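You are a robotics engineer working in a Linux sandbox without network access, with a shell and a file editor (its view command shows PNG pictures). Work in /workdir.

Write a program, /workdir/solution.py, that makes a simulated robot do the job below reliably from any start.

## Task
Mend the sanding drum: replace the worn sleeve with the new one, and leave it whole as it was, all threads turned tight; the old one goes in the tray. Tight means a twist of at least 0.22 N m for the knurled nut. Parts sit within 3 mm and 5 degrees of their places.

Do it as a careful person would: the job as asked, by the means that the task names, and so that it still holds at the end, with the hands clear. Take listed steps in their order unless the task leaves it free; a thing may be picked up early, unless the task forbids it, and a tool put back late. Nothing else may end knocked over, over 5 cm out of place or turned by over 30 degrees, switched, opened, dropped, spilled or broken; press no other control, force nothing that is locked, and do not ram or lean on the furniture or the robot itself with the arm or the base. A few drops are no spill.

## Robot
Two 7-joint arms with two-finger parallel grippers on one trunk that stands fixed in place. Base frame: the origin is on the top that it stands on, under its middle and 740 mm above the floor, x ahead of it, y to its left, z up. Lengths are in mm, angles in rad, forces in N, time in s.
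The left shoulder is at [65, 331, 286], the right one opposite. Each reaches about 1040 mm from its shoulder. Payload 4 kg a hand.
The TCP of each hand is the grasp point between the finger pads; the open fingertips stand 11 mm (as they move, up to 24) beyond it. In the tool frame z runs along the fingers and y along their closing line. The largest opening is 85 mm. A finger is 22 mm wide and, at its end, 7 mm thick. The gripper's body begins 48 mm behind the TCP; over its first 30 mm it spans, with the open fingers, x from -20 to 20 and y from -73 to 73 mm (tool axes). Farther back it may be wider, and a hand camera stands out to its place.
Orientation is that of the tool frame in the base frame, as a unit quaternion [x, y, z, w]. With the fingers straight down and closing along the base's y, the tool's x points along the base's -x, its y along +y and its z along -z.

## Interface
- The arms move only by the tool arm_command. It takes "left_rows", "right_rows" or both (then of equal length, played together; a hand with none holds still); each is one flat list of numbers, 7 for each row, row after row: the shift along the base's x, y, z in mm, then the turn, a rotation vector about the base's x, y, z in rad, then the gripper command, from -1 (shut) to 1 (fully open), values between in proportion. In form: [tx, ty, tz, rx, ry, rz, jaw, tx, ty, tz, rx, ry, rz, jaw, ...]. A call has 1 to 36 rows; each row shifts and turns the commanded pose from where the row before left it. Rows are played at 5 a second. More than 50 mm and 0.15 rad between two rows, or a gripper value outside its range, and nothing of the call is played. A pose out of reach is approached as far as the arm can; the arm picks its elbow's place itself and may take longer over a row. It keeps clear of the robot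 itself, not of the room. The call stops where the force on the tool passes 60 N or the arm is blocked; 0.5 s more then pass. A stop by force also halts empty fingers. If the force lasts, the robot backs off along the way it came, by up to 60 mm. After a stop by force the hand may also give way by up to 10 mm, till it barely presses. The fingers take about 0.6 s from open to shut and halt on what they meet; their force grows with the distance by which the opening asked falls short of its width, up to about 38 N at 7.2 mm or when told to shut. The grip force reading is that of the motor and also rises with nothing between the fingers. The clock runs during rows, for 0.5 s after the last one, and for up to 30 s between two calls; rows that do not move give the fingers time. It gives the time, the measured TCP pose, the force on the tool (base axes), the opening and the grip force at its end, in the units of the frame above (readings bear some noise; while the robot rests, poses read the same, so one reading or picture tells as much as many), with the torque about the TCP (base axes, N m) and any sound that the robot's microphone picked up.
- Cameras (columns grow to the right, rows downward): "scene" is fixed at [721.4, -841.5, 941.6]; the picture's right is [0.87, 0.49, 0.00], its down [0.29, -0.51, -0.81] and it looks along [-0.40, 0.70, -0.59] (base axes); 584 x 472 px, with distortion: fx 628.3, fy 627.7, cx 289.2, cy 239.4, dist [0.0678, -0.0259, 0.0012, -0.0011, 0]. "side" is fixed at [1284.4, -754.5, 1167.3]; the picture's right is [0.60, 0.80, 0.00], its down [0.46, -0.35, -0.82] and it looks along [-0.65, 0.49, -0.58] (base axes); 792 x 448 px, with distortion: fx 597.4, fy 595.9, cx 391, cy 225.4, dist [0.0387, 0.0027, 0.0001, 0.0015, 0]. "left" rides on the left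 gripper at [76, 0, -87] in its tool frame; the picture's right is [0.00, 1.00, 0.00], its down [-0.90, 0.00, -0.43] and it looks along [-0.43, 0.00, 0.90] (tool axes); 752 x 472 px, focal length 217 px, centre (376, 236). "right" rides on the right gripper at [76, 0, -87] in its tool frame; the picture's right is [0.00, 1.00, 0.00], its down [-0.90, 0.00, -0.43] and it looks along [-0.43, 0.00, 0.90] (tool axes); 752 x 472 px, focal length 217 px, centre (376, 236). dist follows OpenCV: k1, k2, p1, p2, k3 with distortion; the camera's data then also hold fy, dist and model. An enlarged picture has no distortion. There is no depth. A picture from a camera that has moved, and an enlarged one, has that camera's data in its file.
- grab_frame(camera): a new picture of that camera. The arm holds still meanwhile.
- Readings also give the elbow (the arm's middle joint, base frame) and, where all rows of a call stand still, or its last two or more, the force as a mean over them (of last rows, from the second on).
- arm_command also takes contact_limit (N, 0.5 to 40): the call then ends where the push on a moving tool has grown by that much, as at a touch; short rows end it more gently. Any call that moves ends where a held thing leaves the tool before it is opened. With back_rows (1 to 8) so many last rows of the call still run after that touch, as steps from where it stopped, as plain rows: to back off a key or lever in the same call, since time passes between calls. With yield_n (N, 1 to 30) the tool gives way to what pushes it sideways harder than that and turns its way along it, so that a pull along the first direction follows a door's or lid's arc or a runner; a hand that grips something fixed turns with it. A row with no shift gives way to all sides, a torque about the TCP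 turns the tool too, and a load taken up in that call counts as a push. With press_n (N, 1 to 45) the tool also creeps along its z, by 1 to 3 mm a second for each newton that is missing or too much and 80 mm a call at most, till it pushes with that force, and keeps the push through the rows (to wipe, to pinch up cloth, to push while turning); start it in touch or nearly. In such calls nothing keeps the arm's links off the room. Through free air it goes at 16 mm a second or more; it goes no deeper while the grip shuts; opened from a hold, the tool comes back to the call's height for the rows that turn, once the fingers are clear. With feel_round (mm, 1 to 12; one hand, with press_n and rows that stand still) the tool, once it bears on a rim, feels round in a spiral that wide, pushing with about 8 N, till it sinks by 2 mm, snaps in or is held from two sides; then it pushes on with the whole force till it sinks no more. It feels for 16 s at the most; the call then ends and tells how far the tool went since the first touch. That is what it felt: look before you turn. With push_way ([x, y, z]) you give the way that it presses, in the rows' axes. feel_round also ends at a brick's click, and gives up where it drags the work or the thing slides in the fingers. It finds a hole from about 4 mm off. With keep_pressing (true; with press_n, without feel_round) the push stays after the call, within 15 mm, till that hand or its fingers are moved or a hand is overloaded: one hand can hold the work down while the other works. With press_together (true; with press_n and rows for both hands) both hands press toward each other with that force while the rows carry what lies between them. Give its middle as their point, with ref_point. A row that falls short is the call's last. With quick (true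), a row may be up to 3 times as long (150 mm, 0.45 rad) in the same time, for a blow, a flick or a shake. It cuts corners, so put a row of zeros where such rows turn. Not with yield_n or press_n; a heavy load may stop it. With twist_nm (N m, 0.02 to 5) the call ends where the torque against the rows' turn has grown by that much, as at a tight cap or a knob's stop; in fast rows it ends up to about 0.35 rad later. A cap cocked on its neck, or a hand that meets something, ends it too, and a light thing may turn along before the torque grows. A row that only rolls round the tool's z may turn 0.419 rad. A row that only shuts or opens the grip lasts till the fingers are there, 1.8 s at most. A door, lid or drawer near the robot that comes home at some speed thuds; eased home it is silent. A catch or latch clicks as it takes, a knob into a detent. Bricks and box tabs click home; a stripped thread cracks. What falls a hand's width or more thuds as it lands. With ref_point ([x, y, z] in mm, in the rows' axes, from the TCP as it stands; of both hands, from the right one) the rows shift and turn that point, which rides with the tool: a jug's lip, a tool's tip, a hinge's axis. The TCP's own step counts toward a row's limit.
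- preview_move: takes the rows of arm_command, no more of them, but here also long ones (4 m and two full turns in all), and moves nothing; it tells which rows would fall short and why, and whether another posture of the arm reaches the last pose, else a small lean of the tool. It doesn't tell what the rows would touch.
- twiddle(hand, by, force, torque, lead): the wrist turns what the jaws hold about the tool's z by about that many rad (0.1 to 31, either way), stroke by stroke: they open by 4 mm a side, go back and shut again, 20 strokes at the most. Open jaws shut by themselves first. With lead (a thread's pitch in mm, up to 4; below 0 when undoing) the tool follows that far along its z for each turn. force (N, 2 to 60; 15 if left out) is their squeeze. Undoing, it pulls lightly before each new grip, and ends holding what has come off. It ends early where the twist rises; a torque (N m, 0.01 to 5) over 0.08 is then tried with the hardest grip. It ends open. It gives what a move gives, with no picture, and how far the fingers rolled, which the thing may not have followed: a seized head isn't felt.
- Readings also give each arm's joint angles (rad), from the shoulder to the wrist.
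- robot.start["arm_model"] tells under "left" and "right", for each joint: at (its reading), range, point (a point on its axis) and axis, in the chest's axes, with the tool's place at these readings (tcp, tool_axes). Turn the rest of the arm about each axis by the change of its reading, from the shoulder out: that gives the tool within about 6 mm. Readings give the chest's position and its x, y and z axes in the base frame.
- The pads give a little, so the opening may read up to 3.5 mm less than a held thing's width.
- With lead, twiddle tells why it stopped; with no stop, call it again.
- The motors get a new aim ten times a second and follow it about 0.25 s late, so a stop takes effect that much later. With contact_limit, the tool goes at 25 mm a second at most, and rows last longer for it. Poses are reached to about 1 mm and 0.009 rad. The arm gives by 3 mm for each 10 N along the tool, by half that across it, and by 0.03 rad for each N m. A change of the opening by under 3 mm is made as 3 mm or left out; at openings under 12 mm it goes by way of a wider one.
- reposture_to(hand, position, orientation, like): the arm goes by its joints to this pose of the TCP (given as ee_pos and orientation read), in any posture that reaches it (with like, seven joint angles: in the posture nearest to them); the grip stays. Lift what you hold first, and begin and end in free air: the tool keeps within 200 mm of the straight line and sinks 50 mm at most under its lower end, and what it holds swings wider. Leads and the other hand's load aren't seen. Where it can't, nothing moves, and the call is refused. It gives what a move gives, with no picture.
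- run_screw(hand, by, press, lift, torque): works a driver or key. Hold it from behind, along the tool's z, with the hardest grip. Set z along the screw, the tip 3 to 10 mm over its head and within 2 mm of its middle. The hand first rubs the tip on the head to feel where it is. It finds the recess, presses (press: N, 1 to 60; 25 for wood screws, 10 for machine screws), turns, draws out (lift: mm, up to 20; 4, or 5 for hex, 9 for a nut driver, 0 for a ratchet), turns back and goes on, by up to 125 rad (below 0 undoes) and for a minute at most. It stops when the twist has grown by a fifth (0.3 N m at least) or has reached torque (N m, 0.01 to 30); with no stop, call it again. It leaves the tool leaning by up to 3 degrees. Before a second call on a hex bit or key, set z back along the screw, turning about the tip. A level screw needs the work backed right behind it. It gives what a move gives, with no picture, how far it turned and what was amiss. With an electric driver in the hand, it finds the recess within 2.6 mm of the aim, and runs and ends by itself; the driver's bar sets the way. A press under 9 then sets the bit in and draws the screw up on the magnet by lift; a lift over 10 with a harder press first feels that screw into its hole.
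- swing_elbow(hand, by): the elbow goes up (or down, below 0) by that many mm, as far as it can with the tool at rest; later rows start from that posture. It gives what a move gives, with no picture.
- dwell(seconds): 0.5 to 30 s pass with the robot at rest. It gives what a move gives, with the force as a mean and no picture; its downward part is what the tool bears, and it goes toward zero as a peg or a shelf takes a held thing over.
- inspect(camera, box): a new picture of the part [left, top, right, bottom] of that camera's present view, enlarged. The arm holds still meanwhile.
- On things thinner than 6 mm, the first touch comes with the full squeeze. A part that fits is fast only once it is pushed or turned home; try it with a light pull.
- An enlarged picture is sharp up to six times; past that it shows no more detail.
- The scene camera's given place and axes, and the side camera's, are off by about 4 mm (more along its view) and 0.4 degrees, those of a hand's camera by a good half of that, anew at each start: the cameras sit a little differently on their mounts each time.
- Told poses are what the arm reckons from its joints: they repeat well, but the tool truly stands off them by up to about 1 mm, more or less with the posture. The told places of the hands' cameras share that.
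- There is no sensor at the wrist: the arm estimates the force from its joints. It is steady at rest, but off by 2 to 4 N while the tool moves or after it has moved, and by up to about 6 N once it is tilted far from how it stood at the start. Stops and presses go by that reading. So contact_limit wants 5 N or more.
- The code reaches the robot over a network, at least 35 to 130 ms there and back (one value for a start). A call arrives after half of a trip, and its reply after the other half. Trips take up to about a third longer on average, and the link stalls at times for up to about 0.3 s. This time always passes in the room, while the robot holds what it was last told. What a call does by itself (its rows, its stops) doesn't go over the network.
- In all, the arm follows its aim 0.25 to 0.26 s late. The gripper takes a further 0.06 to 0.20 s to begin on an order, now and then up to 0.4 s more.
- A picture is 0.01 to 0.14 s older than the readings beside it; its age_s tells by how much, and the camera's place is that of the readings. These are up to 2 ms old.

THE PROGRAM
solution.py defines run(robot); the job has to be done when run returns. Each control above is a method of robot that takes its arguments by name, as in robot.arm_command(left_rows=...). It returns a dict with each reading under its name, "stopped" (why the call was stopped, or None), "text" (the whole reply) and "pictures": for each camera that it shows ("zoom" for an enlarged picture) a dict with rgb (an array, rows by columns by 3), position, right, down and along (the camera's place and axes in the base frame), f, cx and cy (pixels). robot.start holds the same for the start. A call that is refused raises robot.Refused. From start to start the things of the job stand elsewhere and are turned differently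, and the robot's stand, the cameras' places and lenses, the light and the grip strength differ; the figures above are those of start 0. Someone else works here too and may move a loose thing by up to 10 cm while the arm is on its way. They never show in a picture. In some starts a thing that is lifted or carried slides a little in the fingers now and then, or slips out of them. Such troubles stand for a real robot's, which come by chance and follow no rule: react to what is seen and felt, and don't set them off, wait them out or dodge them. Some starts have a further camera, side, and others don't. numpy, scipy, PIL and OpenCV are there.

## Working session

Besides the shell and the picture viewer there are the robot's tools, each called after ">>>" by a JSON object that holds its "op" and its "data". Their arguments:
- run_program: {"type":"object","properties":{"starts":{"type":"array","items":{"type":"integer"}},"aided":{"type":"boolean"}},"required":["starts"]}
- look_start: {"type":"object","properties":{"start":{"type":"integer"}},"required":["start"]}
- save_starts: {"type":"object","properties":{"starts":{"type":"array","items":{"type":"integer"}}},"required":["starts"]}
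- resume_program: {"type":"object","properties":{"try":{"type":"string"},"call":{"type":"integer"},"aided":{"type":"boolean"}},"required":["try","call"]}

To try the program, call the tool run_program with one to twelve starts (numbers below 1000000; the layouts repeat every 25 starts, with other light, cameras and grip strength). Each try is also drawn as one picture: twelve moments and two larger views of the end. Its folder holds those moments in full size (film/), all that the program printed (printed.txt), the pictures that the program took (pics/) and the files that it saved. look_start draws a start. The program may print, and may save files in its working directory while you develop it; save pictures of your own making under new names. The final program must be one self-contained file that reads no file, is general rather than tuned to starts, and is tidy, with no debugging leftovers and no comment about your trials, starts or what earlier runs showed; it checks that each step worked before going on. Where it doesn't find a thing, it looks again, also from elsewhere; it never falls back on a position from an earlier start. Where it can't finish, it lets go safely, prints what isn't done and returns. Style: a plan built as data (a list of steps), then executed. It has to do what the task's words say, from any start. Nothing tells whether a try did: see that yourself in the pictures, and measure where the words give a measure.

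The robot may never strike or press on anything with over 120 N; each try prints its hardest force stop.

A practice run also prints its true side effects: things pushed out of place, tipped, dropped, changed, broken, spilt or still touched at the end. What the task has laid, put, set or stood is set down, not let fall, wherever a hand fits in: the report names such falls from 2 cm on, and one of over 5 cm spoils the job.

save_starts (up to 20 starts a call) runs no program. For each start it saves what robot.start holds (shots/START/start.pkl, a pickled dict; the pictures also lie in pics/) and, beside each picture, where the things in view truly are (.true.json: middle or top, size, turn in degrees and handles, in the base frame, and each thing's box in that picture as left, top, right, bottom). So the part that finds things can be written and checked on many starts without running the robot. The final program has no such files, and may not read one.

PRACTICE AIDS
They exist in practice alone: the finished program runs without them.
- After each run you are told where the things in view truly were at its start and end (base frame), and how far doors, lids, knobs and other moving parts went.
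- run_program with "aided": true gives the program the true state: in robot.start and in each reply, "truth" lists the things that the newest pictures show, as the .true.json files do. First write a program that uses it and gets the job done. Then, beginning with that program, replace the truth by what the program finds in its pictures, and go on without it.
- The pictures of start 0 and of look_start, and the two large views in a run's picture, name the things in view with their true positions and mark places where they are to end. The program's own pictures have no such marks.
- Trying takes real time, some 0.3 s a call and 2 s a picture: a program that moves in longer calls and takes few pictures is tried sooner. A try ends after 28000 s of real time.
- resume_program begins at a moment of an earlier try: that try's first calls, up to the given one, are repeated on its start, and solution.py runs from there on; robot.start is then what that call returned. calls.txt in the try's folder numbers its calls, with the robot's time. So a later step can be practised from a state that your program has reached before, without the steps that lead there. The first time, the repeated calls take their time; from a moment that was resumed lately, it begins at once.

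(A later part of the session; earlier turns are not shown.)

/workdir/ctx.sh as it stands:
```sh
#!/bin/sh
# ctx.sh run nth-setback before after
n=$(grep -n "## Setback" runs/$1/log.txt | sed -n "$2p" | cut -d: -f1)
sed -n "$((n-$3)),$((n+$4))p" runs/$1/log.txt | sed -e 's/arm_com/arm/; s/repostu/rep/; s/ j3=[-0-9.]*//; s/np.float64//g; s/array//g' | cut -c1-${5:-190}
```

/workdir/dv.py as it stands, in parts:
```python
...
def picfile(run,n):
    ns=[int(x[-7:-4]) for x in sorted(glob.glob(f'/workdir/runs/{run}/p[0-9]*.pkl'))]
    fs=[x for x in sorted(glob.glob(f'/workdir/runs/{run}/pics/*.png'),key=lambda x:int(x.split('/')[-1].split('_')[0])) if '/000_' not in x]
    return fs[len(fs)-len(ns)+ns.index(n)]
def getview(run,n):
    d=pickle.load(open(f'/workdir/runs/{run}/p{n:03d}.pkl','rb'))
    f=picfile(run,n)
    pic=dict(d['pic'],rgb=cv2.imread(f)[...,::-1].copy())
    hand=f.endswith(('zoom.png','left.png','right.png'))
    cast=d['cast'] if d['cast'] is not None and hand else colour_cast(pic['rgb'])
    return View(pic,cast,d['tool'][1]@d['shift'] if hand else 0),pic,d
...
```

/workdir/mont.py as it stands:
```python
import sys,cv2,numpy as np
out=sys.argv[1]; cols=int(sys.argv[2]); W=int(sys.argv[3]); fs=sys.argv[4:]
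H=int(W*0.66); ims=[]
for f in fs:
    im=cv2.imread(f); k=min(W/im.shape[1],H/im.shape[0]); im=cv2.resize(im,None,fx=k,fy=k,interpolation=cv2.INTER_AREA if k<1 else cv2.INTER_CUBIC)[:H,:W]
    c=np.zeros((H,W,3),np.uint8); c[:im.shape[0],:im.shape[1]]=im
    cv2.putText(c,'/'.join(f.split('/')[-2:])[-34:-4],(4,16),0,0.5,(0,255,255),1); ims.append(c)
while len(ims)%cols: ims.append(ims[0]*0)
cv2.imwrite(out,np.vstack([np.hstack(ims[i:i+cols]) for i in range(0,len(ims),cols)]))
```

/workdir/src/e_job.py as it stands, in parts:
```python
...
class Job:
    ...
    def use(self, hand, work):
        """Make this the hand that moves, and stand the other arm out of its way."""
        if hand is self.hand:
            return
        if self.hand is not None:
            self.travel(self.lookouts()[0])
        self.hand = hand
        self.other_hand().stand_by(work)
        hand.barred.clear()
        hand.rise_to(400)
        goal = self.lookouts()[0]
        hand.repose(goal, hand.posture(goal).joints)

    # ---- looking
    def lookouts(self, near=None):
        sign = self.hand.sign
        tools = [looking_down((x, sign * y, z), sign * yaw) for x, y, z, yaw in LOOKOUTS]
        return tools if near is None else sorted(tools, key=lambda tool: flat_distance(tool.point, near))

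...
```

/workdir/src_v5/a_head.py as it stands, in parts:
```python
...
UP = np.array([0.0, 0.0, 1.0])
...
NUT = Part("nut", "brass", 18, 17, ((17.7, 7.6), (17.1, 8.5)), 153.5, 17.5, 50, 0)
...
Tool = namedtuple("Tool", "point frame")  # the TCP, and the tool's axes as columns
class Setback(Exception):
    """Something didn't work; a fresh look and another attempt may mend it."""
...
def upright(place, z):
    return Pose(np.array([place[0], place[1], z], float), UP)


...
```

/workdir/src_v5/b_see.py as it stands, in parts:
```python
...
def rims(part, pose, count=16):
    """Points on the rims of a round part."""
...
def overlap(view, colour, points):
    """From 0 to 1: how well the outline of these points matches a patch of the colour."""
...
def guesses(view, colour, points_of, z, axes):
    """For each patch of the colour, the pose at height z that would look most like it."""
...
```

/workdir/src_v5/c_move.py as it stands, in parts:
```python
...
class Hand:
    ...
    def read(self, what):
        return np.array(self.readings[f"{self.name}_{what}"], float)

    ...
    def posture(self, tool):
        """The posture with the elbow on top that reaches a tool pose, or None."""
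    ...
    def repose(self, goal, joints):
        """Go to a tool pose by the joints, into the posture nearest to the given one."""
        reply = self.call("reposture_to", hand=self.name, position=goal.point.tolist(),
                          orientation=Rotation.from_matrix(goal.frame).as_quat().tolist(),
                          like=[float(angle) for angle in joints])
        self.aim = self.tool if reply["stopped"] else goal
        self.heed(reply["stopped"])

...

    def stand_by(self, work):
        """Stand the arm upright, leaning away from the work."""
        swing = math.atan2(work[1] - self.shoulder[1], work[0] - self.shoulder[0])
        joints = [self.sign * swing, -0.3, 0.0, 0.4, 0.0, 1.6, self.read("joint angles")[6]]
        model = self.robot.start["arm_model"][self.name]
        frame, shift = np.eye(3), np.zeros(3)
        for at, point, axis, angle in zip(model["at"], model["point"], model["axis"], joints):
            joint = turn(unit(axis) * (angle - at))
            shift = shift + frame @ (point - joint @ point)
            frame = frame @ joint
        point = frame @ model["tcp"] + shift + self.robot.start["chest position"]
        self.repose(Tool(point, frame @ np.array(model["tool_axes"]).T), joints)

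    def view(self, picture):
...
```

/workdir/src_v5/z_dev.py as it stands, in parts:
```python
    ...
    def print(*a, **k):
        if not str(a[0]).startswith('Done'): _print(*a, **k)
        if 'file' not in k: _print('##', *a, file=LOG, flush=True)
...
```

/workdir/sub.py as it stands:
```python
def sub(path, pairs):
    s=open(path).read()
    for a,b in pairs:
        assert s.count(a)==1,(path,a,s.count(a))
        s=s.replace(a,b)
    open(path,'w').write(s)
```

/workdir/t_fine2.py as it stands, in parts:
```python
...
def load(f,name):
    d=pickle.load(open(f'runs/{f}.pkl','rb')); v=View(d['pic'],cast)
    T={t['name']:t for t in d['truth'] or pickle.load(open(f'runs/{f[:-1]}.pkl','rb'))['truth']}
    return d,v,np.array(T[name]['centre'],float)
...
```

>>> {"op": "run_program", "data": {"starts": [87,96,97,98,99,100,101,102,103,104,105,106], "aided": true}}

```text
start 87: the program ran to its end; ended at 456 s after 250 calls; force stops 0; side effects: none; picture: runs/039_start87/film.png
truly, at the start (base frame, mm): new sleeve middle [36.0, 191.0, 37.0], turned -145.0 degrees; guide ring middle [150.0, 80.0, 139.0], turned 90.0 degrees; knurled nut middle [150.0, 80.0, 153.0], turned 90.0 degrees; worn sleeve middle [150.0, 80.0, 95.0], turned 90.0 degrees; tray top [140.0, -190.0, 4.0], turned 90.0 degrees
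truly, at the end (base frame, mm): new sleeve middle [150.0, 80.0, 95.0], turned -70.0 degrees; guide ring middle [150.0, 80.0, 139.0], turned 89.0 degrees; knurled nut middle [150.0, 80.0, 153.0], turned 80.0 degrees; worn sleeve middle [140.0, -188.0, 41.0], turned 120.0 degrees; tray top [140.0, -190.0, 4.0], turned 90.0 degrees; tray middle [140.0, -190.0, 20.0], turned 90.0 degrees; leaflet middle [-181.0, -6.0, 133.0], turned 97.0 degrees

start 96: the program ran to its end; ended at 451 s after 251 calls; force stops 0; side effects: none; picture: runs/039_start96/film.png
truly, at the start (base frame, mm): new sleeve middle [192.0, 346.0, 37.0], turned -20.0 degrees; guide ring middle [150.0, 180.0, 139.0], turned 90.0 degrees; knurled nut middle [150.0, 180.0, 153.0], turned 90.0 degrees; worn sleeve middle [150.0, 180.0, 95.0], turned 90.0 degrees; tray top [140.0, -90.0, 4.0], turned 90.0 degrees
truly, at the end (base frame, mm): new sleeve middle [150.0, 181.0, 95.0], turned -65.0 degrees; guide ring middle [150.0, 180.0, 139.0], turned 82.0 degrees; knurled nut middle [150.0, 180.0, 153.0], turned 24.0 degrees; worn sleeve middle [142.0, -84.0, 41.0], turned 120.0 degrees; tray top [140.0, -90.0, 4.0], turned 90.0 degrees; tray middle [140.0, -90.0, 20.0], turned 90.0 degrees
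Setback while trying to fit the new sleeve: the new sleeve is not where it was expected.

start 97: the program ran to its end; ended at 446 s after 235 calls; force stops 0; side effects: none; picture: runs/039_start97/film.png
truly, at the start (base frame, mm): new sleeve middle [183.0, 301.0, 37.0], turned -15.0 degrees; guide ring middle [100.0, 130.0, 139.0], turned 90.0 degrees; knurled nut middle [100.0, 130.0, 153.0], turned 90.0 degrees; worn sleeve middle [100.0, 130.0, 95.0], turned 90.0 degrees; tray top [90.0, -140.0, 4.0], turned 90.0 degrees
truly, at the end (base frame, mm): new sleeve middle [100.0, 131.0, 95.0], turned -14.0 degrees; guide ring middle [100.0, 130.0, 139.0], turned 87.0 degrees; knurled nut middle [100.0, 130.0, 153.0], turned 151.0 degrees; worn sleeve middle [89.0, -134.0, 41.0], turned 120.0 degrees; tray top [90.0, -140.0, 4.0], turned 90.0 degrees; tray middle [90.0, -140.0, 20.0], turned 90.0 degrees

start 98: the program ran to its end; ended at 427 s after 248 calls; force stops 0; side effects: none; picture: runs/039_start98/film.png
truly, at the start (base frame, mm): new sleeve middle [155.0, 30.0, 37.0], turned 105.0 degrees; guide ring middle [100.0, 130.0, 139.0], turned 90.0 degrees; knurled nut middle [100.0, 130.0, 153.0], turned 90.0 degrees; worn sleeve middle [100.0, 130.0, 95.0], turned 90.0 degrees; tray top [90.0, -140.0, 4.0], turned 90.0 degrees
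truly, at the end (base frame, mm): new sleeve middle [100.0, 130.0, 95.0], turned 135.0 degrees; guide ring middle [100.0, 130.0, 139.0], turned 36.0 degrees; knurled nut middle [100.0, 130.0, 153.0], turned 49.0 degrees; worn sleeve middle [89.0, -141.0, 41.0], turned 135.0 degrees; tray top [90.0, -140.0, 4.0], turned 90.0 degrees; tray middle [90.0, -140.0, 20.0], turned 90.0 degrees

start 99: the program ran to its end; ended at 487 s after 289 calls; force stops 0; side effects: none; picture: runs/039_start99/film.png
truly, at the start (base frame, mm): new sleeve middle [172.0, 251.0, 37.0], turned 82.0 degrees; guide ring middle [100.0, 130.0, 139.0], turned 90.0 degrees; knurled nut middle [100.0, 130.0, 153.0], turned 90.0 degrees; worn sleeve middle [100.0, 130.0, 95.0], turned 90.0 degrees; tray top [90.0, -140.0, 4.0], turned 90.0 degrees
truly, at the end (base frame, mm): new sleeve middle [100.0, 130.0, 95.0], turned 37.0 degrees; guide ring middle [100.0, 130.0, 139.0], turned 60.0 degrees; knurled nut middle [100.0, 130.0, 153.0], turned 141.0 degrees; worn sleeve middle [84.0, -139.0, 41.0], turned 135.0 degrees; tray top [90.0, -140.0, 4.0], turned 90.0 degrees; tray middle [90.0, -140.0, 20.0], turned 90.0 degrees
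Setback while trying to fit the new sleeve: the new sleeve is not where it was expected.
Setback while trying to put the ring back: the ring is not in the fingers.

start 100: the program ran to its end; ended at 468 s after 267 calls; force stops 0; side effects: none; picture: runs/039_start100/film.png
truly, at the start (base frame, mm): new sleeve middle [172.0, 237.0, 37.0], turned 87.0 degrees; guide ring middle [150.0, 80.0, 139.0], turned 90.0 degrees; knurled nut middle [150.0, 80.0, 153.0], turned 90.0 degrees; worn sleeve middle [150.0, 80.0, 95.0], turned 90.0 degrees; tray top [140.0, -190.0, 4.0], turned 90.0 degrees; tray middle [140.0, -190.0, 20.0], turned 90.0 degrees
truly, at the end (base frame, mm): new sleeve middle [151.0, 80.0, 95.0], turned 76.0 degrees; guide ring middle [150.0, 80.0, 139.0], turned 95.0 degrees; knurled nut middle [150.0, 80.0, 153.0], turned 47.0 degrees; worn sleeve middle [140.0, -192.0, 41.0], turned 120.0 degrees; tray top [140.0, -190.0, 4.0], turned 90.0 degrees; tray middle [140.0, -190.0, 20.0], turned 90.0 degrees
Setback while trying to put the nut back: the right hand lost its load.

start 101: the program ran to its end; ended at 434 s after 231 calls; force stops 0; side effects: none; picture: runs/039_start101/film.png
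truly, at the start (base frame, mm): new sleeve middle [225.0, 420.0, 37.0], turned -23.0 degrees; guide ring middle [150.0, 180.0, 139.0], turned 90.0 degrees; knurled nut middle [150.0, 180.0, 153.0], turned 90.0 degrees; worn sleeve middle [150.0, 180.0, 95.0], turned 90.0 degrees; tray top [140.0, -90.0, 4.0], turned 90.0 degrees
truly, at the end (base frame, mm): new sleeve middle [151.0, 180.0, 95.0], turned 53.0 degrees; guide ring middle [150.0, 180.0, 139.0], turned 90.0 degrees; knurled nut middle [150.0, 180.0, 153.0], turned 35.0 degrees; worn sleeve middle [139.0, -85.0, 41.0], turned 60.0 degrees; tray top [140.0, -90.0, 4.0], turned 90.0 degrees; tray middle [140.0, -90.0, 20.0], turned 90.0 degrees

start 102: the program ran to its end; ended at 439 s after 230 calls; force stops 0; side effects: none; picture: runs/039_start102/film.png
truly, at the start (base frame, mm): new sleeve middle [236.0, 287.0, 37.0], turned -65.0 degrees; guide ring middle [150.0, 180.0, 139.0], turned 90.0 degrees; knurled nut middle [150.0, 180.0, 153.0], turned 90.0 degrees; worn sleeve middle [150.0, 180.0, 95.0], turned 90.0 degrees; tray top [140.0, -90.0, 4.0], turned 90.0 degrees
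truly, at the end (base frame, mm): new sleeve middle [150.0, 179.0, 95.0], turned -64.0 degrees; guide ring middle [150.0, 180.0, 139.0], turned 83.0 degrees; knurled nut middle [150.0, 180.0, 153.0], turned 34.0 degrees; worn sleeve middle [137.0, -88.0, 41.0], turned 120.0 degrees; tray top [140.0, -90.0, 4.0], turned 90.0 degrees; tray middle [140.0, -90.0, 20.0], turned 90.0 degrees

start 103: the program ran to its end; ended at 453 s after 251 calls; force stops 0; side effects: none; picture: runs/039_start103/film.png
truly, at the start (base frame, mm): new sleeve middle [194.0, -428.0, 37.0], turned -174.0 degrees; guide ring middle [100.0, -130.0, 139.0], turned -90.0 degrees; knurled nut middle [100.0, -130.0, 153.0], turned -90.0 degrees; worn sleeve middle [100.0, -130.0, 95.0], turned -90.0 degrees; tray top [110.0, 140.0, 4.0], turned -90.0 degrees; leaflet middle [350.0, -245.0, 133.0], turned -87.0 degrees
truly, at the end (base frame, mm): new sleeve middle [100.0, -130.0, 95.0], turned 111.0 degrees; guide ring middle [100.0, -130.0, 139.0], turned -101.0 degrees; knurled nut middle [100.0, -130.0, 153.0], turned 1.0 degrees; worn sleeve middle [113.0, 140.0, 41.0], turned -120.0 degrees; tray top [110.0, 140.0, 4.0], turned -90.0 degrees; tray middle [110.0, 140.0, 20.0], turned -90.0 degrees; leaflet middle [350.0, -245.0, 133.0], turned -87.0 degrees

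start 104: the program ran to its end; ended at 432 s after 236 calls; force stops 0; side effects: none; picture: runs/039_start104/film.png
truly, at the start (base frame, mm): new sleeve middle [227.0, 336.0, 37.0], turned -130.0 degrees; guide ring middle [150.0, 180.0, 139.0], turned 90.0 degrees; knurled nut middle [150.0, 180.0, 153.0], turned 90.0 degrees; worn sleeve middle [150.0, 180.0, 95.0], turned 90.0 degrees; tray top [140.0, -90.0, 4.0], turned 90.0 degrees
truly, at the end (base frame, mm): new sleeve middle [149.0, 179.0, 95.0], turned -101.0 degrees; guide ring middle [150.0, 180.0, 139.0], turned 94.0 degrees; knurled nut middle [150.0, 180.0, 153.0], turned 24.0 degrees; worn sleeve middle [142.0, -86.0, 41.0], turned 60.0 degrees; tray top [140.0, -90.0, 4.0], turned 90.0 degrees; tray middle [140.0, -90.0, 20.0], turned 90.0 degrees

start 105: the program ran to its end; ended at 465 s after 254 calls; force stops 0; side effects: none; picture: runs/039_start105/film.png
truly, at the start (base frame, mm): new sleeve middle [17.0, 201.0, 37.0], turned 167.0 degrees; guide ring middle [100.0, 130.0, 139.0], turned 90.0 degrees; knurled nut middle [100.0, 130.0, 153.0], turned 90.0 degrees; worn sleeve middle [100.0, 130.0, 95.0], turned 90.0 degrees; tray top [90.0, -140.0, 4.0], turned 90.0 degrees
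truly, at the end (base frame, mm): new sleeve middle [100.0, 130.0, 95.0], turned -28.0 degrees; guide ring middle [100.0, 130.0, 139.0], turned 101.0 degrees; knurled nut middle [100.0, 130.0, 153.0], turned 147.0 degrees; worn sleeve middle [86.0, -139.0, 41.0], turned 135.0 degrees; tray top [90.0, -140.0, 4.0], turned 90.0 degrees; tray middle [90.0, -140.0, 20.0], turned 90.0 degrees
Setback while trying to find the drum, the new sleeve and the tray: reposture_to was refused: it found no way there; nothing moved.

start 106: the program ran to its end; ended at 437 s after 250 calls; force stops 0; side effects: none; picture: runs/039_start106/film.png
truly, at the start (base frame, mm): new sleeve middle [167.0, 271.0, 37.0], turned -147.0 degrees; guide ring middle [100.0, 130.0, 139.0], turned 90.0 degrees; knurled nut middle [100.0, 130.0, 153.0], turned 90.0 degrees; worn sleeve middle [100.0, 130.0, 95.0], turned 90.0 degrees; tray top [90.0, -140.0, 4.0], turned 90.0 degrees
truly, at the end (base frame, mm): new sleeve middle [99.0, 130.0, 95.0], turned -146.0 degrees; guide ring middle [100.0, 130.0, 139.0], turned 87.0 degrees; knurled nut middle [100.0, 130.0, 153.0], turned 164.0 degrees; worn sleeve middle [91.0, -138.0, 41.0], turned 135.0 degrees; tray top [90.0, -140.0, 4.0], turned 90.0 degrees; tray middle [90.0, -140.0, 20.0], turned 90.0 degrees
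```

```bash
cd /workdir && echo 105; head -20 runs/039_start105/log.txt | cut -c1-200; grep -m3 -n "" runs/039_start105/calls.txt | cut -c1-400; echo 96; ./ctx.sh 039_start96 1 10 16 170; echo 99; ./ctx.sh 039_start99 1 10 16 170
```

```text
105
   ! reposture_to was refused: it found no way there; nothing moved
## Setback while trying to find the drum, the new sleeve and the tray: reposture_to was refused: it found no way there; nothing moved.
  > recover
   2 t=5.8 repostu r p=[272.   -7.2 377.7] yaw=90 tilt=0.2 w=85.2 g=0.0 F=[-0.2, 0.0, 0.4] Tz=0.01 j3=0.0  
   3 t=11.7 repostu r p=[169.9 -59.7 359.8] yaw=0 tilt=0.3 w=85.2 g=0.1 F=[0.0, -0.8, -0.1] Tz=-0.06 j3=-0.0  
   4 grab_frame right [('new sleeve', [17.0, 201.0, 37.0], 0, ''), ('guide ring', [100.0, 130.0, 139.0], 0, ''), ('knurled nut', [100.0, 130.0, 153.0], 0, 90.0), ('worn sleeve', [100.0, 130.0, 95.0], 
   5 t=13.2 repostu r p=[180.   25.6 360.1] yaw=-0 tilt=0.3 w=85.2 g=0.2 F=[-0.4, -0.6, 0.8] Tz=0.07 j3=-0.1  
   6 t=14.7 repostu r p=[189.5 110.7 359.4] yaw=-0 tilt=0.3 w=85.2 g=0.0 F=[0.1, -0.3, -0.2] Tz=-0.02 j3=-0.0  
   7 grab_frame right 
   8 t=17.2 repostu r p=[230.4 230.1 359.9] yaw=-0 tilt=0.2 w=85.2 g=0.0 F=[-0.6, -1.0, -1.1] Tz=-0.03 j3=-0.0  
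   9 grab_frame right 
        spot blue in 3: [ 98.73 131.7  139.  ] [0. 0. 1.] score=0.85
        spot red in 3: [ 16.05 204.28  37.  ] [0. 0. 1.] score=0.88
        spot yellow in 3: [  85.87 -138.47   20.  ] [0. 1. 0.] score=0.94
## Done: find the drum, the new sleeve and the tray.
  10 t=20.1 arm_com r p=[230.2 229.9 360. ] yaw=0 tilt=0.1 w=50.4 g=0.2 F=[-0.7, -1.3, -1.1] Tz=-0.06 j3=-0.0  
  11 t=22.4 repostu r p=[163.7 180.8 282.8] yaw=0 tilt=0.2 w=50.0 g=0.1 F=[-0.8, 0.0, 1.3] Tz=0.02 j3=-0.0  
  12 t=24.2 repostu r p=[ 98.9 131.4 204.9] yaw=0 tilt=0.2 w=50.0 g=0.0 F=[-0.5, 0.1, -0.2] Tz=-0.06 j3=-0.0  
  13 t=25.9 arm_com r p=[ 98.5 131.6 204.9] yaw=57 tilt=0.1 w=50.0 g=0.1 F=[-0.2, -0.6, -0.9] Tz=0.06 j3=-0.8  
  14 inspect right [('leaflet', [-227.0, 265.0, 133.0], 0, '')]
1:1 5.8 s reposture_to
2:2 11.7 s reposture_to
3:3 11.8 s grab_frame
96
  < plan_grip ((-11.382914173245444), (-30.00000000000003)) cpu 0.1
 117 t=217.8 arm r p=[150.8 180.3 235.4] yaw=0 tilt=0.2 w=74.4 g=0.1 F=[-2.4, 0.6, 0.6] Tz=0.12  
 118 t=219.5 rep r p=[174.3 264.6 234.5] yaw=-15 tilt=5.8 w=74.4 g=0.1 F=[-0.4, 0.7, -0.6] Tz=0.08  
 119 t=221.6 rep r p=[197.1 348.4 235.5] yaw=-30 tilt=11.6 w=74.4 g=0.1 F=[-0.9, -1.0, 1.4] Tz=0.08  
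 121 t=222.6 arm r p=[196.6 348.1 205. ] yaw=-30 tilt=11.4 w=74.4 g=0.0 F=[-2.6, 0.6, -0.6] Tz=0.06  
 122 grab_frame right 
 123 t=224.0 arm r p=[196.7 348.6 112. ] yaw=-30 tilt=11.5 w=74.4 g=0.1 F=[-0.3, 0.5, 0.1] Tz=-0.04  
 124 inspect right [('new sleeve', [255.0, 365.0, 37.0], 0, '')]
        fit new sleeve: [203.54 353.78  37.  ] d=[6.86 5.26 0.  ] tilt=[-0. -0.] share=0.07
        fit new sleeve: [202.19 353.23  37.36] d=[5.52 4.72 0.36] tilt=[-4.01 -2.16] share=0.07
## Setback while trying to fit the new sleeve: the new sleeve is not where it was expected.
  > recover
 125 t=225.0 arm r p=[197.  348.  111.2] yaw=-30 tilt=11.4 w=85.2 g=0.0 F=[-1.9, 0.8, 0.1] Tz=-0.03  
 126 t=226.9 arm r p=[196.8 348.3 205.5] yaw=-30 tilt=11.4 w=85.2 g=0.2 F=[-1.8, 1.6, -1.7] Tz=0.1  
  > whereabouts new sleeve
 127 t=228.5 rep r p=[213.9 288.7 282.9] yaw=-15 tilt=5.9 w=85.2 g=0.1 F=[-0.1, 0.0, -0.3] Tz=0.04  
 128 t=230.1 rep r p=[230.3 230.2 360.5] yaw=0 tilt=0.2 w=85.2 g=0.0 F=[-0.9, 0.6, 1.0] Tz=-0.06  
 129 grab_frame right [('new sleeve', [272.0, 369.0, 37.0], 0, '')]
 130 t=232.5 rep r p=[189.8 109.2 360. ] yaw=0 tilt=0.0 w=85.2 g=0.0 F=[0.5, 0.4, -0.1] Tz=0.05  
 131 grab_frame right 
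        spot red in 2: [274.34 371.28  37.  ] [0. 0. 1.] score=0.91
        spot red in 2: [274.26 376.87  26.  ] [0.06 1.   0.  ] score=0.67
        spot red in 2: None None score=0.00
        spot red in 2: None None score=0.00
        spot red in 2: None None score=0.00
 132 inspect right 
        fit new sleeve: [274.21 372.17  37.  ] d=[-0.12  0.89  0.  ] tilt=[-0. -0.] share=1.00
99
  > whereabouts new sleeve
  < whereabouts (([170.23, 254.43,  37.  ]), ([0., 0., 1.])) cpu 0.0
  > plan_grip new sleeve
  < plan_grip ((-11.382914173245444), (0.0)) cpu 0.1
 118 t=217.9 rep r p=[170.5 254.5 204.5] yaw=-0 tilt=11.5 w=74.4 g=0.0 F=[-2.2, -1.0, -1.9] Tz=-0.02  
 119 grab_frame right 
 120 t=219.3 arm r p=[170.9 254.7 111.2] yaw=-0 tilt=11.5 w=74.4 g=0.1 F=[0.0, -0.7, -0.4] Tz=0.04  
 121 inspect right [('new sleeve', [211.0, 290.0, 37.0], 0, '')]
        fit new sleeve: [169.09 248.55  37.  ] d=[-1.13 -5.88 -0.  ] tilt=[0. 0.] share=0.07
        fit new sleeve: [169.03 249.29  37.05] d=[-1.2  -5.14  0.05] tilt=[0.02 1.16] share=0.07
## Setback while trying to fit the new sleeve: the new sleeve is not where it was expected.
  > recover
 122 t=220.6 arm r p=[170.4 254.5 110.8] yaw=-0 tilt=11.5 w=85.2 g=0.0 F=[0.3, -0.8, -0.7] Tz=0.04  
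 123 t=222.6 arm r p=[170.3 254.7 205.6] yaw=-0 tilt=11.4 w=85.2 g=0.0 F=[0.2, 0.1, -1.9] Tz=0.06  
  > whereabouts new sleeve
 124 t=223.9 rep r p=[169.7 254.3 300.1] yaw=0 tilt=0.4 w=85.2 g=0.0 F=[-0.8, -0.7, -1.3] Tz=-0.09  
 125 grab_frame right 
 127 t=225.2 arm r p=[169.8 253.9 370.6] yaw=0 tilt=0.4 w=85.2 g=0.0 F=[-0.5, -1.3, -1.4] Tz=-0.09  
 128 t=229.2 rep r p=[170.5 254.2 369.7] yaw=63 tilt=0.2 w=85.2 g=0.0 F=[-0.7, -1.3, -1.5] Tz=0.01  
 130 t=230.4 arm r p=[170.9 253.7 300.4] yaw=63 tilt=0.2 w=85.2 g=0.1 F=[-1.0, -1.2, -1.6] Tz=0.03  
 131 grab_frame right 
        spot red in 2: [211.38 290.75  37.  ] [0. 0. 1.] score=0.92
        spot red in 2: [210.96 288.19  26.  ] [-0.54  0.84  0.  ] score=0.60
        spot red in 2: None None score=0.00
        spot red in 2: None None score=0.00
        spot red in 2: None None score=0.00
 132 inspect right 
```

View /workdir/runs/039_start105/film.png

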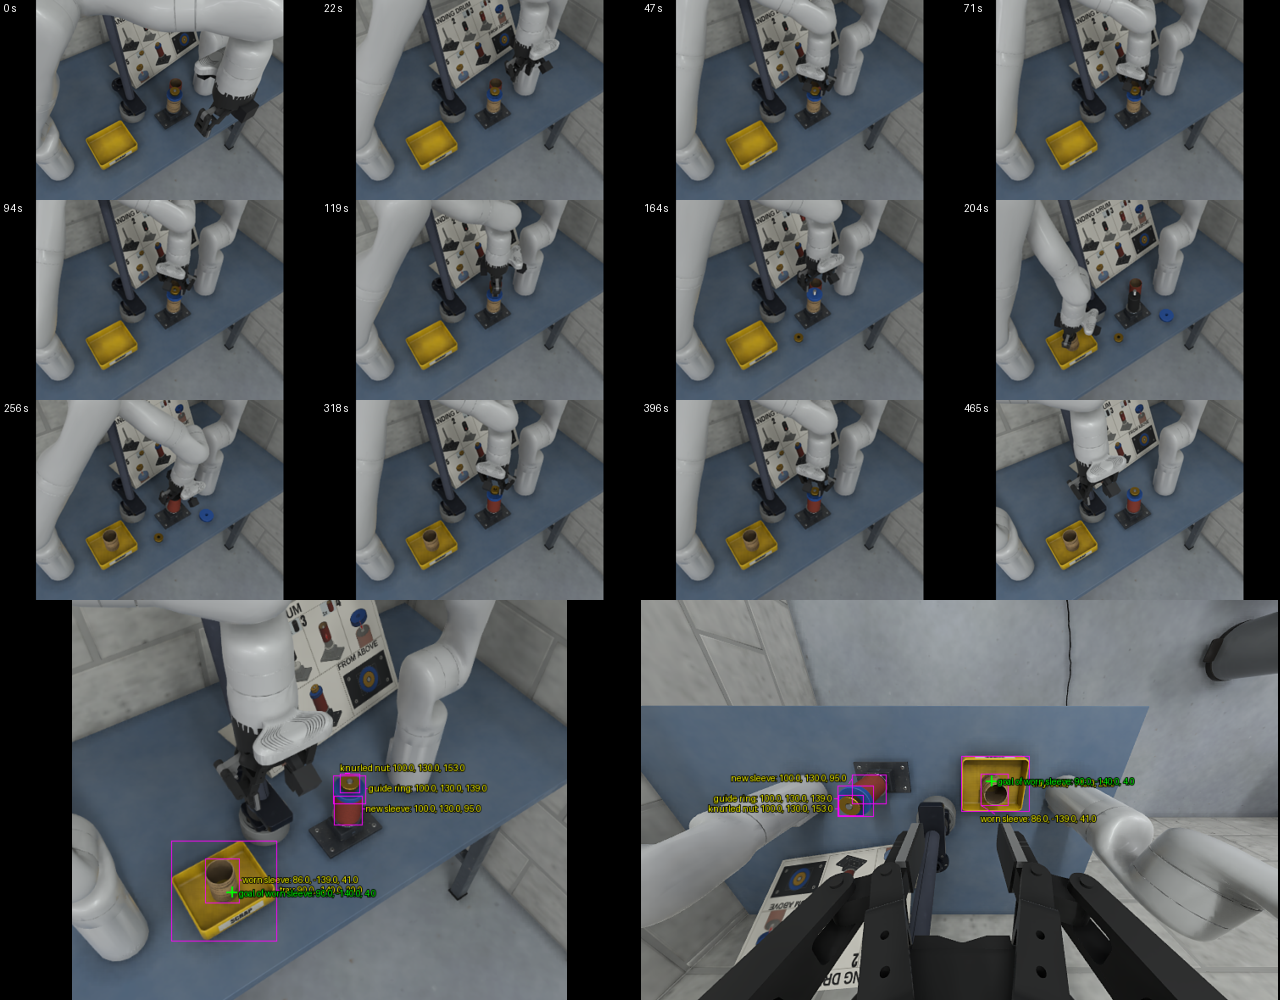

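```bash
cd /workdir && python - <<'E'
import pickle,glob,numpy as np
np.set_printoptions(precision=2,suppress=True,linewidth=200)
for f in sorted(glob.glob('runs/03[4-9]*/state.pkl')):
    s=pickle.load(open(f,'rb'))['start']
    if 'start105' in f or int(f.split('start')[1].split('/')[0])%25==5:
        print(f); 
        for h in ('left','right'): print('  ',h,s[h+'_ee_pos'],s[h+'_orientation'],s[h+'_joint angles'],s[h+'_elbow'])
E
grep -l "reposture_to was refused" runs/0[23]*/log.txt | tr '\n' ' '; grep -c "" /dev/null; for f in runs/0[23]*/log.txt; do head -3 $f | grep -q "refused" && echo FIRST $f; done
```

```text
runs/034_start55/state.pkl
   left [380.9, 498.0, 380.4] [0.001, 1.0, 0.0, 0.0] [-0.108, 0.112, 0.435, 1.513, -0.047, 1.527, -2.597] [107.9, 341.0, 704.1]
   right [460.0, 4.6, 393.9] [0.0, 1.0, 0.0, 0.0] [0.674, 0.529, -0.044, 0.869, 0.023, 1.744, 2.433] [229.0, -201.9, 649.1]
runs/037_start80/state.pkl
   left [406.3, 477.7, 402.7] [0.0, 1.0, 0.0, 0.0] [0.049, 0.152, 0.555, 1.405, -0.08, 1.607, -2.642] [127.1, 333.0, 700.9]
   right [374.7, 38.9, 323.6] [0.002, 1.0, 0.001, 0.0] [0.869, 0.422, 0.014, 1.265, -0.007, 1.454, 2.283] [175.0, -202.0, 670.0]
runs/039_start105/state.pkl
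   left [374.0, 502.8, 376.4] [-0.002, 1.0, 0.002, -0.003] [0.035, 0.11, 0.618, 1.536, -0.059, 1.518, -2.562] [109.8, 335.0, 704.0]
   right [373.5, 44.8, 395.8] [0.001, 1.0, 0.002, 0.0] [0.852, 0.433, -0.031, 1.021, 0.012, 1.688, 2.26] [180.1, -200.9, 667.9]
runs/022_start3/log.txt runs/025_start3/log.txt runs/034_start53/log.txt runs/034_start55/log.txt runs/036_start53/log.txt runs/037_start78/log.txt runs/039_start103/log.txt runs/039_start105/log.txt 0
FIRST runs/039_start105/log.txt
```

```bash
cd /workdir && python - <<'E'
from sub import sub
sub('src/c_move.py',[
('''    def stand_by(self, work):
        """Stand the arm upright, leaning away from the work."""
        swing = math.atan2(work[1] - self.shoulder[1], work[0] - self.shoulder[0])
        joints = [self.sign * swing, -0.3, 0.0, 0.4, 0.0, 1.6, self.read("joint angles")[6]]
        model = self.robot.start["arm_model"][self.name]
''','''    def tool_at(self, joints):
        model = self.robot.start["arm_model"][self.name]
'''),
('''        self.repose(Tool(point, frame @ np.array(model["tool_axes"]).T), joints)
''','''        return Tool(point, frame @ np.array(model["tool_axes"]).T)

    def take_posture(self, joints):
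        """Go to these joint angles: at once, or else in stages."""
        for stages in (1, 2, 4):
            with contextlib.suppress(Refusal):
                for angles in np.linspace(self.read("joint angles"), joints, stages + 1)[1:]:
                    self.repose(self.tool_at(angles), angles)
                return
        raise Setback(f"the {self.name} arm can't change its posture")

    def stand_by(self, work):
        """Stand the arm upright, leaning away from the work."""
        swing = math.atan2(work[1] - self.shoulder[1], work[0] - self.shoulder[0])
        self.take_posture([self.sign * swing, -0.3, 0.0, 0.4, 0.0, 1.6, self.read("joint angles")[6]])
'''),
])
sub('src/e_job.py',[
("""        goal = self.lookouts()[0]
        hand.repose(goal, hand.posture(goal).joints)
""","""        hand.take_posture(hand.posture(self.lookouts()[0]).joints)
"""),
])
E
./build.sh
```

```text
1628 solution.py
```

>>> {"op": "run_program", "data": {"starts": [105,107,108,109,110,111,112,113,114,115,116,117], "aided": true}}

```text
start 105: the program ran to its end; ended at 469 s after 257 calls; force stops 0; side effects: none; picture: runs/040_start105/film.png
truly, at the start (base frame, mm): new sleeve middle [17.0, 201.0, 37.0], turned 167.0 degrees; guide ring middle [100.0, 130.0, 139.0], turned 90.0 degrees; knurled nut middle [100.0, 130.0, 153.0], turned 90.0 degrees; worn sleeve middle [100.0, 130.0, 95.0], turned 90.0 degrees; tray top [90.0, -140.0, 4.0], turned 90.0 degrees
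truly, at the end (base frame, mm): new sleeve middle [99.0, 130.0, 95.0], turned -29.0 degrees; guide ring middle [100.0, 130.0, 139.0], turned 87.0 degrees; knurled nut middle [100.0, 130.0, 153.0], turned 143.0 degrees; worn sleeve middle [85.0, -138.0, 41.0], turned 135.0 degrees; tray top [90.0, -140.0, 4.0], turned 90.0 degrees; tray middle [90.0, -140.0, 20.0], turned 90.0 degrees

start 107: the program ran to its end; ended at 422 s after 231 calls; force stops 0; side effects: none; picture: runs/040_start107/film.png
truly, at the start (base frame, mm): new sleeve middle [174.0, 213.0, 37.0], turned 0.0 degrees; guide ring middle [100.0, 80.0, 139.0], turned 90.0 degrees; knurled nut middle [100.0, 80.0, 153.0], turned 90.0 degrees; worn sleeve middle [100.0, 80.0, 95.0], turned 90.0 degrees; tray top [90.0, -190.0, 4.0], turned 90.0 degrees
truly, at the end (base frame, mm): new sleeve middle [100.0, 79.0, 95.0], turned 15.0 degrees; guide ring middle [100.0, 80.0, 139.0], turned 90.0 degrees; knurled nut middle [100.0, 80.0, 153.0], turned 40.0 degrees; worn sleeve middle [86.0, -189.0, 41.0], turned 135.0 degrees; tray top [90.0, -190.0, 4.0], turned 90.0 degrees; tray middle [90.0, -190.0, 20.0], turned 90.0 degrees

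start 108: the program ran to its end; ended at 463 s after 239 calls; force stops 0; side effects: none; picture: runs/040_start108/film.png
truly, at the start (base frame, mm): new sleeve middle [73.0, 155.0, 37.0], turned -11.0 degrees; guide ring middle [150.0, 80.0, 139.0], turned 90.0 degrees; knurled nut middle [150.0, 80.0, 153.0], turned 90.0 degrees; worn sleeve middle [150.0, 80.0, 95.0], turned 90.0 degrees; tray top [140.0, -190.0, 4.0], turned 90.0 degrees
truly, at the end (base frame, mm): new sleeve middle [150.0, 80.0, 95.0], turned -161.0 degrees; guide ring middle [150.0, 80.0, 139.0], turned 80.0 degrees; knurled nut middle [150.0, 80.0, 153.0], turned 95.0 degrees; worn sleeve middle [134.0, -189.0, 41.0], turned 120.0 degrees; tray top [140.0, -190.0, 4.0], turned 90.0 degrees; tray middle [140.0, -190.0, 20.0], turned 90.0 degrees
Setback while trying to set the ring aside: the right hand lost its load.

start 109: the program ran to its end; ended at 445 s after 251 calls; force stops 0; side effects: none; picture: runs/040_start109/film.png
truly, at the start (base frame, mm): new sleeve middle [202.0, 336.0, 37.0], turned -33.0 degrees; guide ring middle [150.0, 180.0, 139.0], turned 90.0 degrees; knurled nut middle [150.0, 180.0, 153.0], turned 90.0 degrees; worn sleeve middle [150.0, 180.0, 95.0], turned 90.0 degrees; tray top [140.0, -90.0, 4.0], turned 90.0 degrees; tray middle [140.0, -90.0, 20.0], turned 90.0 degrees
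truly, at the end (base frame, mm): new sleeve middle [150.0, 180.0, 95.0], turned -18.0 degrees; guide ring middle [150.0, 180.0, 139.0], turned 82.0 degrees; knurled nut middle [150.0, 180.0, 153.0], turned 20.0 degrees; worn sleeve middle [140.0, -87.0, 41.0], turned 120.0 degrees; tray top [140.0, -90.0, 4.0], turned 90.0 degrees; tray middle [140.0, -90.0, 20.0], turned 90.0 degrees

start 110: the program ran to its end; ended at 463 s after 249 calls; force stops 0; side effects: none; picture: runs/040_start110/film.png
truly, at the start (base frame, mm): new sleeve middle [189.0, -306.0, 37.0], turned -60.0 degrees; guide ring middle [100.0, -130.0, 139.0], turned -90.0 degrees; knurled nut middle [100.0, -130.0, 153.0], turned -90.0 degrees; worn sleeve middle [100.0, -130.0, 95.0], turned -90.0 degrees; tray top [110.0, 140.0, 4.0], turned -90.0 degrees; leaflet middle [351.0, -248.0, 133.0], turned -92.0 degrees
truly, at the end (base frame, mm): new sleeve middle [99.0, -130.0, 95.0], turned -121.0 degrees; guide ring middle [100.0, -130.0, 139.0], turned -82.0 degrees; knurled nut middle [100.0, -130.0, 153.0], turned -132.0 degrees; worn sleeve middle [108.0, 139.0, 41.0], turned -120.0 degrees; tray top [110.0, 140.0, 4.0], turned -90.0 degrees; tray middle [110.0, 140.0, 20.0], turned -90.0 degrees; leaflet middle [351.0, -248.0, 133.0], turned -92.0 degrees

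start 111: the program ran to its end; ended at 433 s after 293 calls; force stops 0; side effects: none; picture: runs/040_start111/film.png
truly, at the start (base frame, mm): new sleeve middle [-2.0, 199.0, 37.0], turned -100.0 degrees; guide ring middle [150.0, 180.0, 139.0], turned 90.0 degrees; knurled nut middle [150.0, 180.0, 153.0], turned 90.0 degrees; worn sleeve middle [150.0, 180.0, 95.0], turned 90.0 degrees; tray top [140.0, -90.0, 4.0], turned 90.0 degrees
truly, at the end (base frame, mm): new sleeve middle [-2.0, 199.0, 37.0], turned -100.0 degrees; guide ring middle [150.0, 180.0, 139.0], turned 90.0 degrees; knurled nut middle [202.0, -46.0, 9.0], turned 160.0 degrees; worn sleeve middle [150.0, 180.0, 95.0], turned 90.0 degrees; tray top [139.0, -130.0, 4.0], turned 77.0 degrees; tray middle [139.0, -130.0, 20.0], turned 77.0 degrees
Setback while trying to set the nut aside: the right hand lost its load.
Setback while trying to set the nut aside: the nut was not found.
Setback while trying to set the nut aside: the nut was not found.
Setback while trying to set the nut aside: the nut was not found.
Setback while trying to set the nut aside: the nut was not found.
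Setback while trying to set the nut aside: the nut was not found.
Setback while trying to set the nut aside: the nut was not found.
Setback while trying to set the nut aside: the nut was not found.
Not done: set the nut aside; set the ring aside; put the worn sleeve in the tray; see that the core has stayed on the shaft; fit the new sleeve; put the ring back; put the nut back; tighten the nut; check the tray and clear the hand away.

start 112: the program ran to its end; ended at 443 s after 239 calls; force stops 0; side effects: none; picture: runs/040_start112/film.png
truly, at the start (base frame, mm): new sleeve middle [36.0, 191.0, 37.0], turned -145.0 degrees; guide ring middle [150.0, 80.0, 139.0], turned 90.0 degrees; knurled nut middle [150.0, 80.0, 153.0], turned 90.0 degrees; worn sleeve middle [150.0, 80.0, 95.0], turned 90.0 degrees; tray top [140.0, -190.0, 4.0], turned 90.0 degrees
truly, at the end (base frame, mm): new sleeve middle [150.0, 79.0, 95.0], turned -101.0 degrees; guide ring middle [150.0, 80.0, 139.0], turned 92.0 degrees; knurled nut middle [150.0, 80.0, 153.0], turned -148.0 degrees; worn sleeve middle [135.0, -193.0, 41.0], turned 120.0 degrees; tray top [140.0, -190.0, 4.0], turned 90.0 degrees; tray middle [140.0, -190.0, 20.0], turned 90.0 degrees; leaflet middle [-181.0, -6.0, 133.0], turned 97.0 degrees

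start 113: the program ran to its end; ended at 543 s after 276 calls; force stops 0; side effects: none; picture: runs/040_start113/film.png
truly, at the start (base frame, mm): new sleeve middle [93.0, 91.0, 37.0], turned 18.0 degrees; guide ring middle [49.0, 191.0, 139.0], turned -135.0 degrees; knurled nut middle [49.0, 191.0, 153.0], turned -135.0 degrees; worn sleeve middle [49.0, 191.0, 95.0], turned -135.0 degrees; tray top [247.0, 375.0, 4.0], turned -135.0 degrees; leaflet middle [328.0, 43.0, 133.0], turned -135.0 degrees; tray middle [247.0, 375.0, 20.0], turned -135.0 degrees
truly, at the end (base frame, mm): new sleeve middle [50.0, 191.0, 95.0], turned 11.0 degrees; guide ring middle [50.0, 191.0, 139.0], turned -99.0 degrees; knurled nut middle [49.0, 191.0, 153.0], turned -174.0 degrees; worn sleeve middle [248.0, 378.0, 41.0], turned -75.0 degrees; tray top [247.0, 375.0, 4.0], turned -135.0 degrees; leaflet middle [328.0, 43.0, 133.0], turned -135.0 degrees; tray middle [247.0, 375.0, 20.0], turned -135.0 degrees
Setback while trying to fit the new sleeve: the right hand lost its load.

start 114: the program ran to its end; ended at 451 s after 251 calls; force stops 0; side effects: none; picture: runs/040_start114/film.png
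truly, at the start (base frame, mm): new sleeve middle [194.0, -181.0, 37.0], turned -123.0 degrees; guide ring middle [100.0, -130.0, 139.0], turned -90.0 degrees; knurled nut middle [100.0, -130.0, 153.0], turned -90.0 degrees; worn sleeve middle [100.0, -130.0, 95.0], turned -90.0 degrees; tray top [110.0, 140.0, 4.0], turned -90.0 degrees; leaflet middle [443.0, -236.0, 133.0], turned -98.0 degrees
truly, at the end (base frame, mm): new sleeve middle [100.0, -130.0, 95.0], turned -123.0 degrees; guide ring middle [100.0, -130.0, 139.0], turned -115.0 degrees; knurled nut middle [100.0, -130.0, 153.0], turned -85.0 degrees; worn sleeve middle [106.0, 142.0, 41.0], turned -130.0 degrees; tray top [110.0, 140.0, 4.0], turned -90.0 degrees; tray middle [110.0, 140.0, 20.0], turned -90.0 degrees

start 115: the program ran to its end; ended at 430 s after 236 calls; force stops 0; side effects: none; picture: runs/040_start115/film.png
truly, at the start (base frame, mm): new sleeve middle [133.0, 260.0, 37.0], turned 96.0 degrees; guide ring middle [100.0, 130.0, 139.0], turned 90.0 degrees; knurled nut middle [100.0, 130.0, 153.0], turned 90.0 degrees; worn sleeve middle [100.0, 130.0, 95.0], turned 90.0 degrees; tray top [90.0, -140.0, 4.0], turned 90.0 degrees
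truly, at the end (base frame, mm): new sleeve middle [101.0, 130.0, 95.0], turned 125.0 degrees; guide ring middle [100.0, 130.0, 139.0], turned 94.0 degrees; knurled nut middle [100.0, 130.0, 153.0], turned 145.0 degrees; worn sleeve middle [89.0, -136.0, 41.0], turned 136.0 degrees; tray top [90.0, -140.0, 4.0], turned 90.0 degrees; tray middle [90.0, -140.0, 20.0], turned 90.0 degrees

start 116: the program ran to its end; ended at 482 s after 249 calls; force stops 0; side effects: none; picture: runs/040_start116/film.png
truly, at the start (base frame, mm): new sleeve middle [241.0, 430.0, 37.0], turned -146.0 degrees; guide ring middle [150.0, 180.0, 139.0], turned 90.0 degrees; knurled nut middle [150.0, 180.0, 153.0], turned 90.0 degrees; worn sleeve middle [150.0, 180.0, 95.0], turned 90.0 degrees; tray top [140.0, -90.0, 4.0], turned 90.0 degrees; tray middle [140.0, -90.0, 20.0], turned 90.0 degrees
truly, at the end (base frame, mm): new sleeve middle [149.0, 180.0, 95.0], turned -72.0 degrees; guide ring middle [150.0, 180.0, 139.0], turned 96.0 degrees; knurled nut middle [150.0, 180.0, 153.0], turned 61.0 degrees; worn sleeve middle [141.0, -85.0, 41.0], turned 120.0 degrees; tray top [140.0, -90.0, 4.0], turned 90.0 degrees; tray middle [140.0, -90.0, 20.0], turned 90.0 degrees
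Setback while trying to put the nut back: the nut is not where it was expected.

start 117: the program ran to its end; ended at 426 s after 230 calls; force stops 0; side effects: none; picture: runs/040_start117/film.png
truly, at the start (base frame, mm): new sleeve middle [42.0, 176.0, 37.0], turned 106.0 degrees; guide ring middle [150.0, 130.0, 139.0], turned 90.0 degrees; knurled nut middle [150.0, 130.0, 153.0], turned 90.0 degrees; worn sleeve middle [150.0, 130.0, 95.0], turned 90.0 degrees; tray top [140.0, -140.0, 4.0], turned 90.0 degrees
truly, at the end (base frame, mm): new sleeve middle [150.0, 130.0, 95.0], turned 91.0 degrees; guide ring middle [150.0, 130.0, 139.0], turned 85.0 degrees; knurled nut middle [150.0, 130.0, 153.0], turned 68.0 degrees; worn sleeve middle [139.0, -137.0, 41.0], turned 120.0 degrees; tray top [140.0, -140.0, 4.0], turned 90.0 degrees; tray middle [140.0, -140.0, 20.0], turned 90.0 degrees
```

```bash
cd /workdir && ./ctx.sh 040_start111 1 4 50 170
```

```text
## Done: undo the nut.
  > free_place nut
  < free_place [180.   60.    8.5] cpu 0.3
  68 t=146.0 rep r p=[168.9 103.7 203.4] yaw=61 tilt=1.3 w=0.0 g=26.1 F=[-0.5, -1.4, 0.3] Tz=0.04  ['heard: thud', 'stopped (right hand): the held thing left the tool; th
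## Setback while trying to set the nut aside: the right hand lost its load.
  > recover
  69 t=147.2 arm r p=[169.  104.1 203. ] yaw=61 tilt=1.3 w=14.0 g=0.1 F=[0.6, -1.1, 0.8] Tz=-0.02  
  > whereabouts nut
  70 t=148.7 rep r p=[168.9 104.2 300.2] yaw=61 tilt=0.0 w=14.0 g=0.2 F=[1.2, -1.4, 1.5] Tz=-0.09  
  71 grab_frame right [('knurled nut', [202.0, -46.0, 9.0], 180, 160.0), ('tray_top', [139.0, -130.0, 4.0], None, ''), ('tray', [139.0, -130.0, 20.0], 0, '')]
  72 t=152.8 rep r p=[168.7 103.8 299.9] yaw=124 tilt=0.2 w=14.0 g=0.0 F=[1.1, -0.4, 1.2] Tz=0.01  
  73 grab_frame right 
        spot brass in 2: [-39.61 208.34   8.5 ] [0. 0. 1.] score=0.68
        spot brass in 2: [-37.39 207.37  18.  ] [-0.96  0.29  0.  ] score=0.70
        spot brass in 2: None None score=0.00
        spot brass in 2: None None score=0.00
        spot brass in 2: None None score=0.00
  74 inspect right 
        fit nut: [-39.03 205.55  17.99] d=[-1.64 -1.83 -0.01] tilt=[-56.6    8.82] share=0.51
        fit nut: [-40.97 205.88  14.76] d=[-3.58 -1.49 -3.24] tilt=[-56.75   7.87] share=0.50
  75 inspect right 
        fit nut: [-37.14 206.67   8.5 ] d=[ 2.47 -1.67  0.  ] tilt=[-0.  0.] share=0.21
        fit nut: [-39.69 207.56  10.33] d=[-0.08 -0.78  1.83] tilt=[-30.85   8.81] share=0.34
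  76 t=157.3 rep r p=[168.3 103.5 300.2] yaw=61 tilt=0.1 w=14.0 g=0.0 F=[0.6, 0.9, 2.3] Tz=-0.03  
  77 t=161.2 rep r p=[168.7 103.4 299.9] yaw=-3 tilt=0.3 w=14.0 g=0.0 F=[0.4, 1.6, 1.6] Tz=0.0  
  78 grab_frame right 
        spot brass in 3: [-40.   209.15   8.5 ] [0. 0. 1.] score=0.67
        spot brass in 3: [-37.23 207.71  18.  ] [-0.96  0.29  0.  ] score=0.70
        spot brass in 3: None None score=0.00
        spot brass in 3: None None score=0.00
        spot brass in 3: None None score=0.00
  79 inspect right 
        fit nut: [-34.33 215.92  17.99] d=[ 2.9   8.21 -0.01] tilt=[-55.04   8.16] share=0.39
        fit nut: [-36.23 216.61  15.42] d=[ 1.    8.9  -2.58] tilt=[-55.02   8.63] share=0.40
  80 inspect right 
        fit nut: [-38.13 213.57   8.5 ] d=[ 1.87  4.42 -0.  ] tilt=[-0. -0.] share=0.33
        fit nut: [-36.99 215.08   5.69] d=[ 3.01  5.93 -2.81] tilt=[ 4.14 11.36] share=0.29
  81 t=163.0 rep r p=[190.4 110.4 360.1] yaw=-0 tilt=0.4 w=14.0 g=0.1 F=[0.5, 0.3, 0.1] Tz=0.03  
  82 grab_frame right 
  83 grab_frame scene 
  84 grab_frame side 
        spot brass in 6: [-45.03 218.96   8.5 ] [0. 0. 1.] score=0.73
        spot brass in 6: [-44.36 217.77  18.  ] [-0.42  0.91  0.  ] score=0.73
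        spot brass in 6: None None score=0.00
        spot brass in 6: None None score=0.00
        spot brass in 6: None None score=0.00
  85 inspect right 
        fit nut: [-46.17 220.06   8.5 ] d=[-1.13  1.1  -0.  ] tilt=[-0.  0.] share=0.27
        fit nut: [-43.48 218.99  11.71] d=[1.55 0.03 3.21] tilt=[23.16 11.17] share=0.48
  86 inspect right 
        fit nut: [-41.78 219.62  18.  ] d=[ 2.58  1.85 -0.  ] tilt=[-34.87  44.24] share=0.54
        fit nut: [-44.61 221.19  13.57] d=[-0.26  3.42 -4.43] tilt=[-32.01  46.06] share=0.53
  87 t=166.9 rep r p=[170.3  84.9 379.7] yaw=46 tilt=0.1 w=14.0 g=0.1 F=[0.7, 0.1, 2.1] Tz=0.06  
  88 t=169.9 rep r p=[150.3  59.6 400. ] yaw=91 tilt=0.3 w=14.0 g=0.0 F=[-0.2, 0.7, 0.3] Tz=0.1  
  89 grab_frame right 
```

```bash
cd /workdir && cat > t10.py <<'E'
exec(open('/workdir/dv.py').read())
run='040_start111'
fs=[picfile(run,n) for n in (71,73,74,82)]
os.system('python mont.py m.png 2 752 '+' '.join(fs))
views=[getview(run,n)[0] for n in (71,73,78,82)]
for v in views:
    print([ (np.round(p.centre), round(overlap(v,'brass',rims(NUT,p)),2)) for p in guesses(v,'brass',lambda pose:rims(NUT,pose),8.5,[UP])], overlap(v,'brass',rims(NUT,upright((202,-46),8.5))))
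E
python t10.py
```

```text
[(array([-44., 207.,   8.]), 0.7), (array([-153.,  172.,    8.]), 0.62), (array([-600.,   23.,    8.]), 0.83), (array([-254.,  -28.,    8.]), 0.57), (array([-804.,   82.,    8.]), 0.49)] 0.0
[(array([-37., 209.,   8.]), 0.71), (array([-135.,  162.,    9.]), 0.43), (array([-229.,  -28.,    8.]), 0.66), (array([-242., -154.,    8.]), 0.68)] 0.0
[(array([147., 184.,   8.]), 0.63), (array([-48., 220.,   8.]), 0.82)] 0.0
[(array([150., 181.,   8.]), 0.62), (array([-44., 219.,   9.]), 0.73)] 0.0
```

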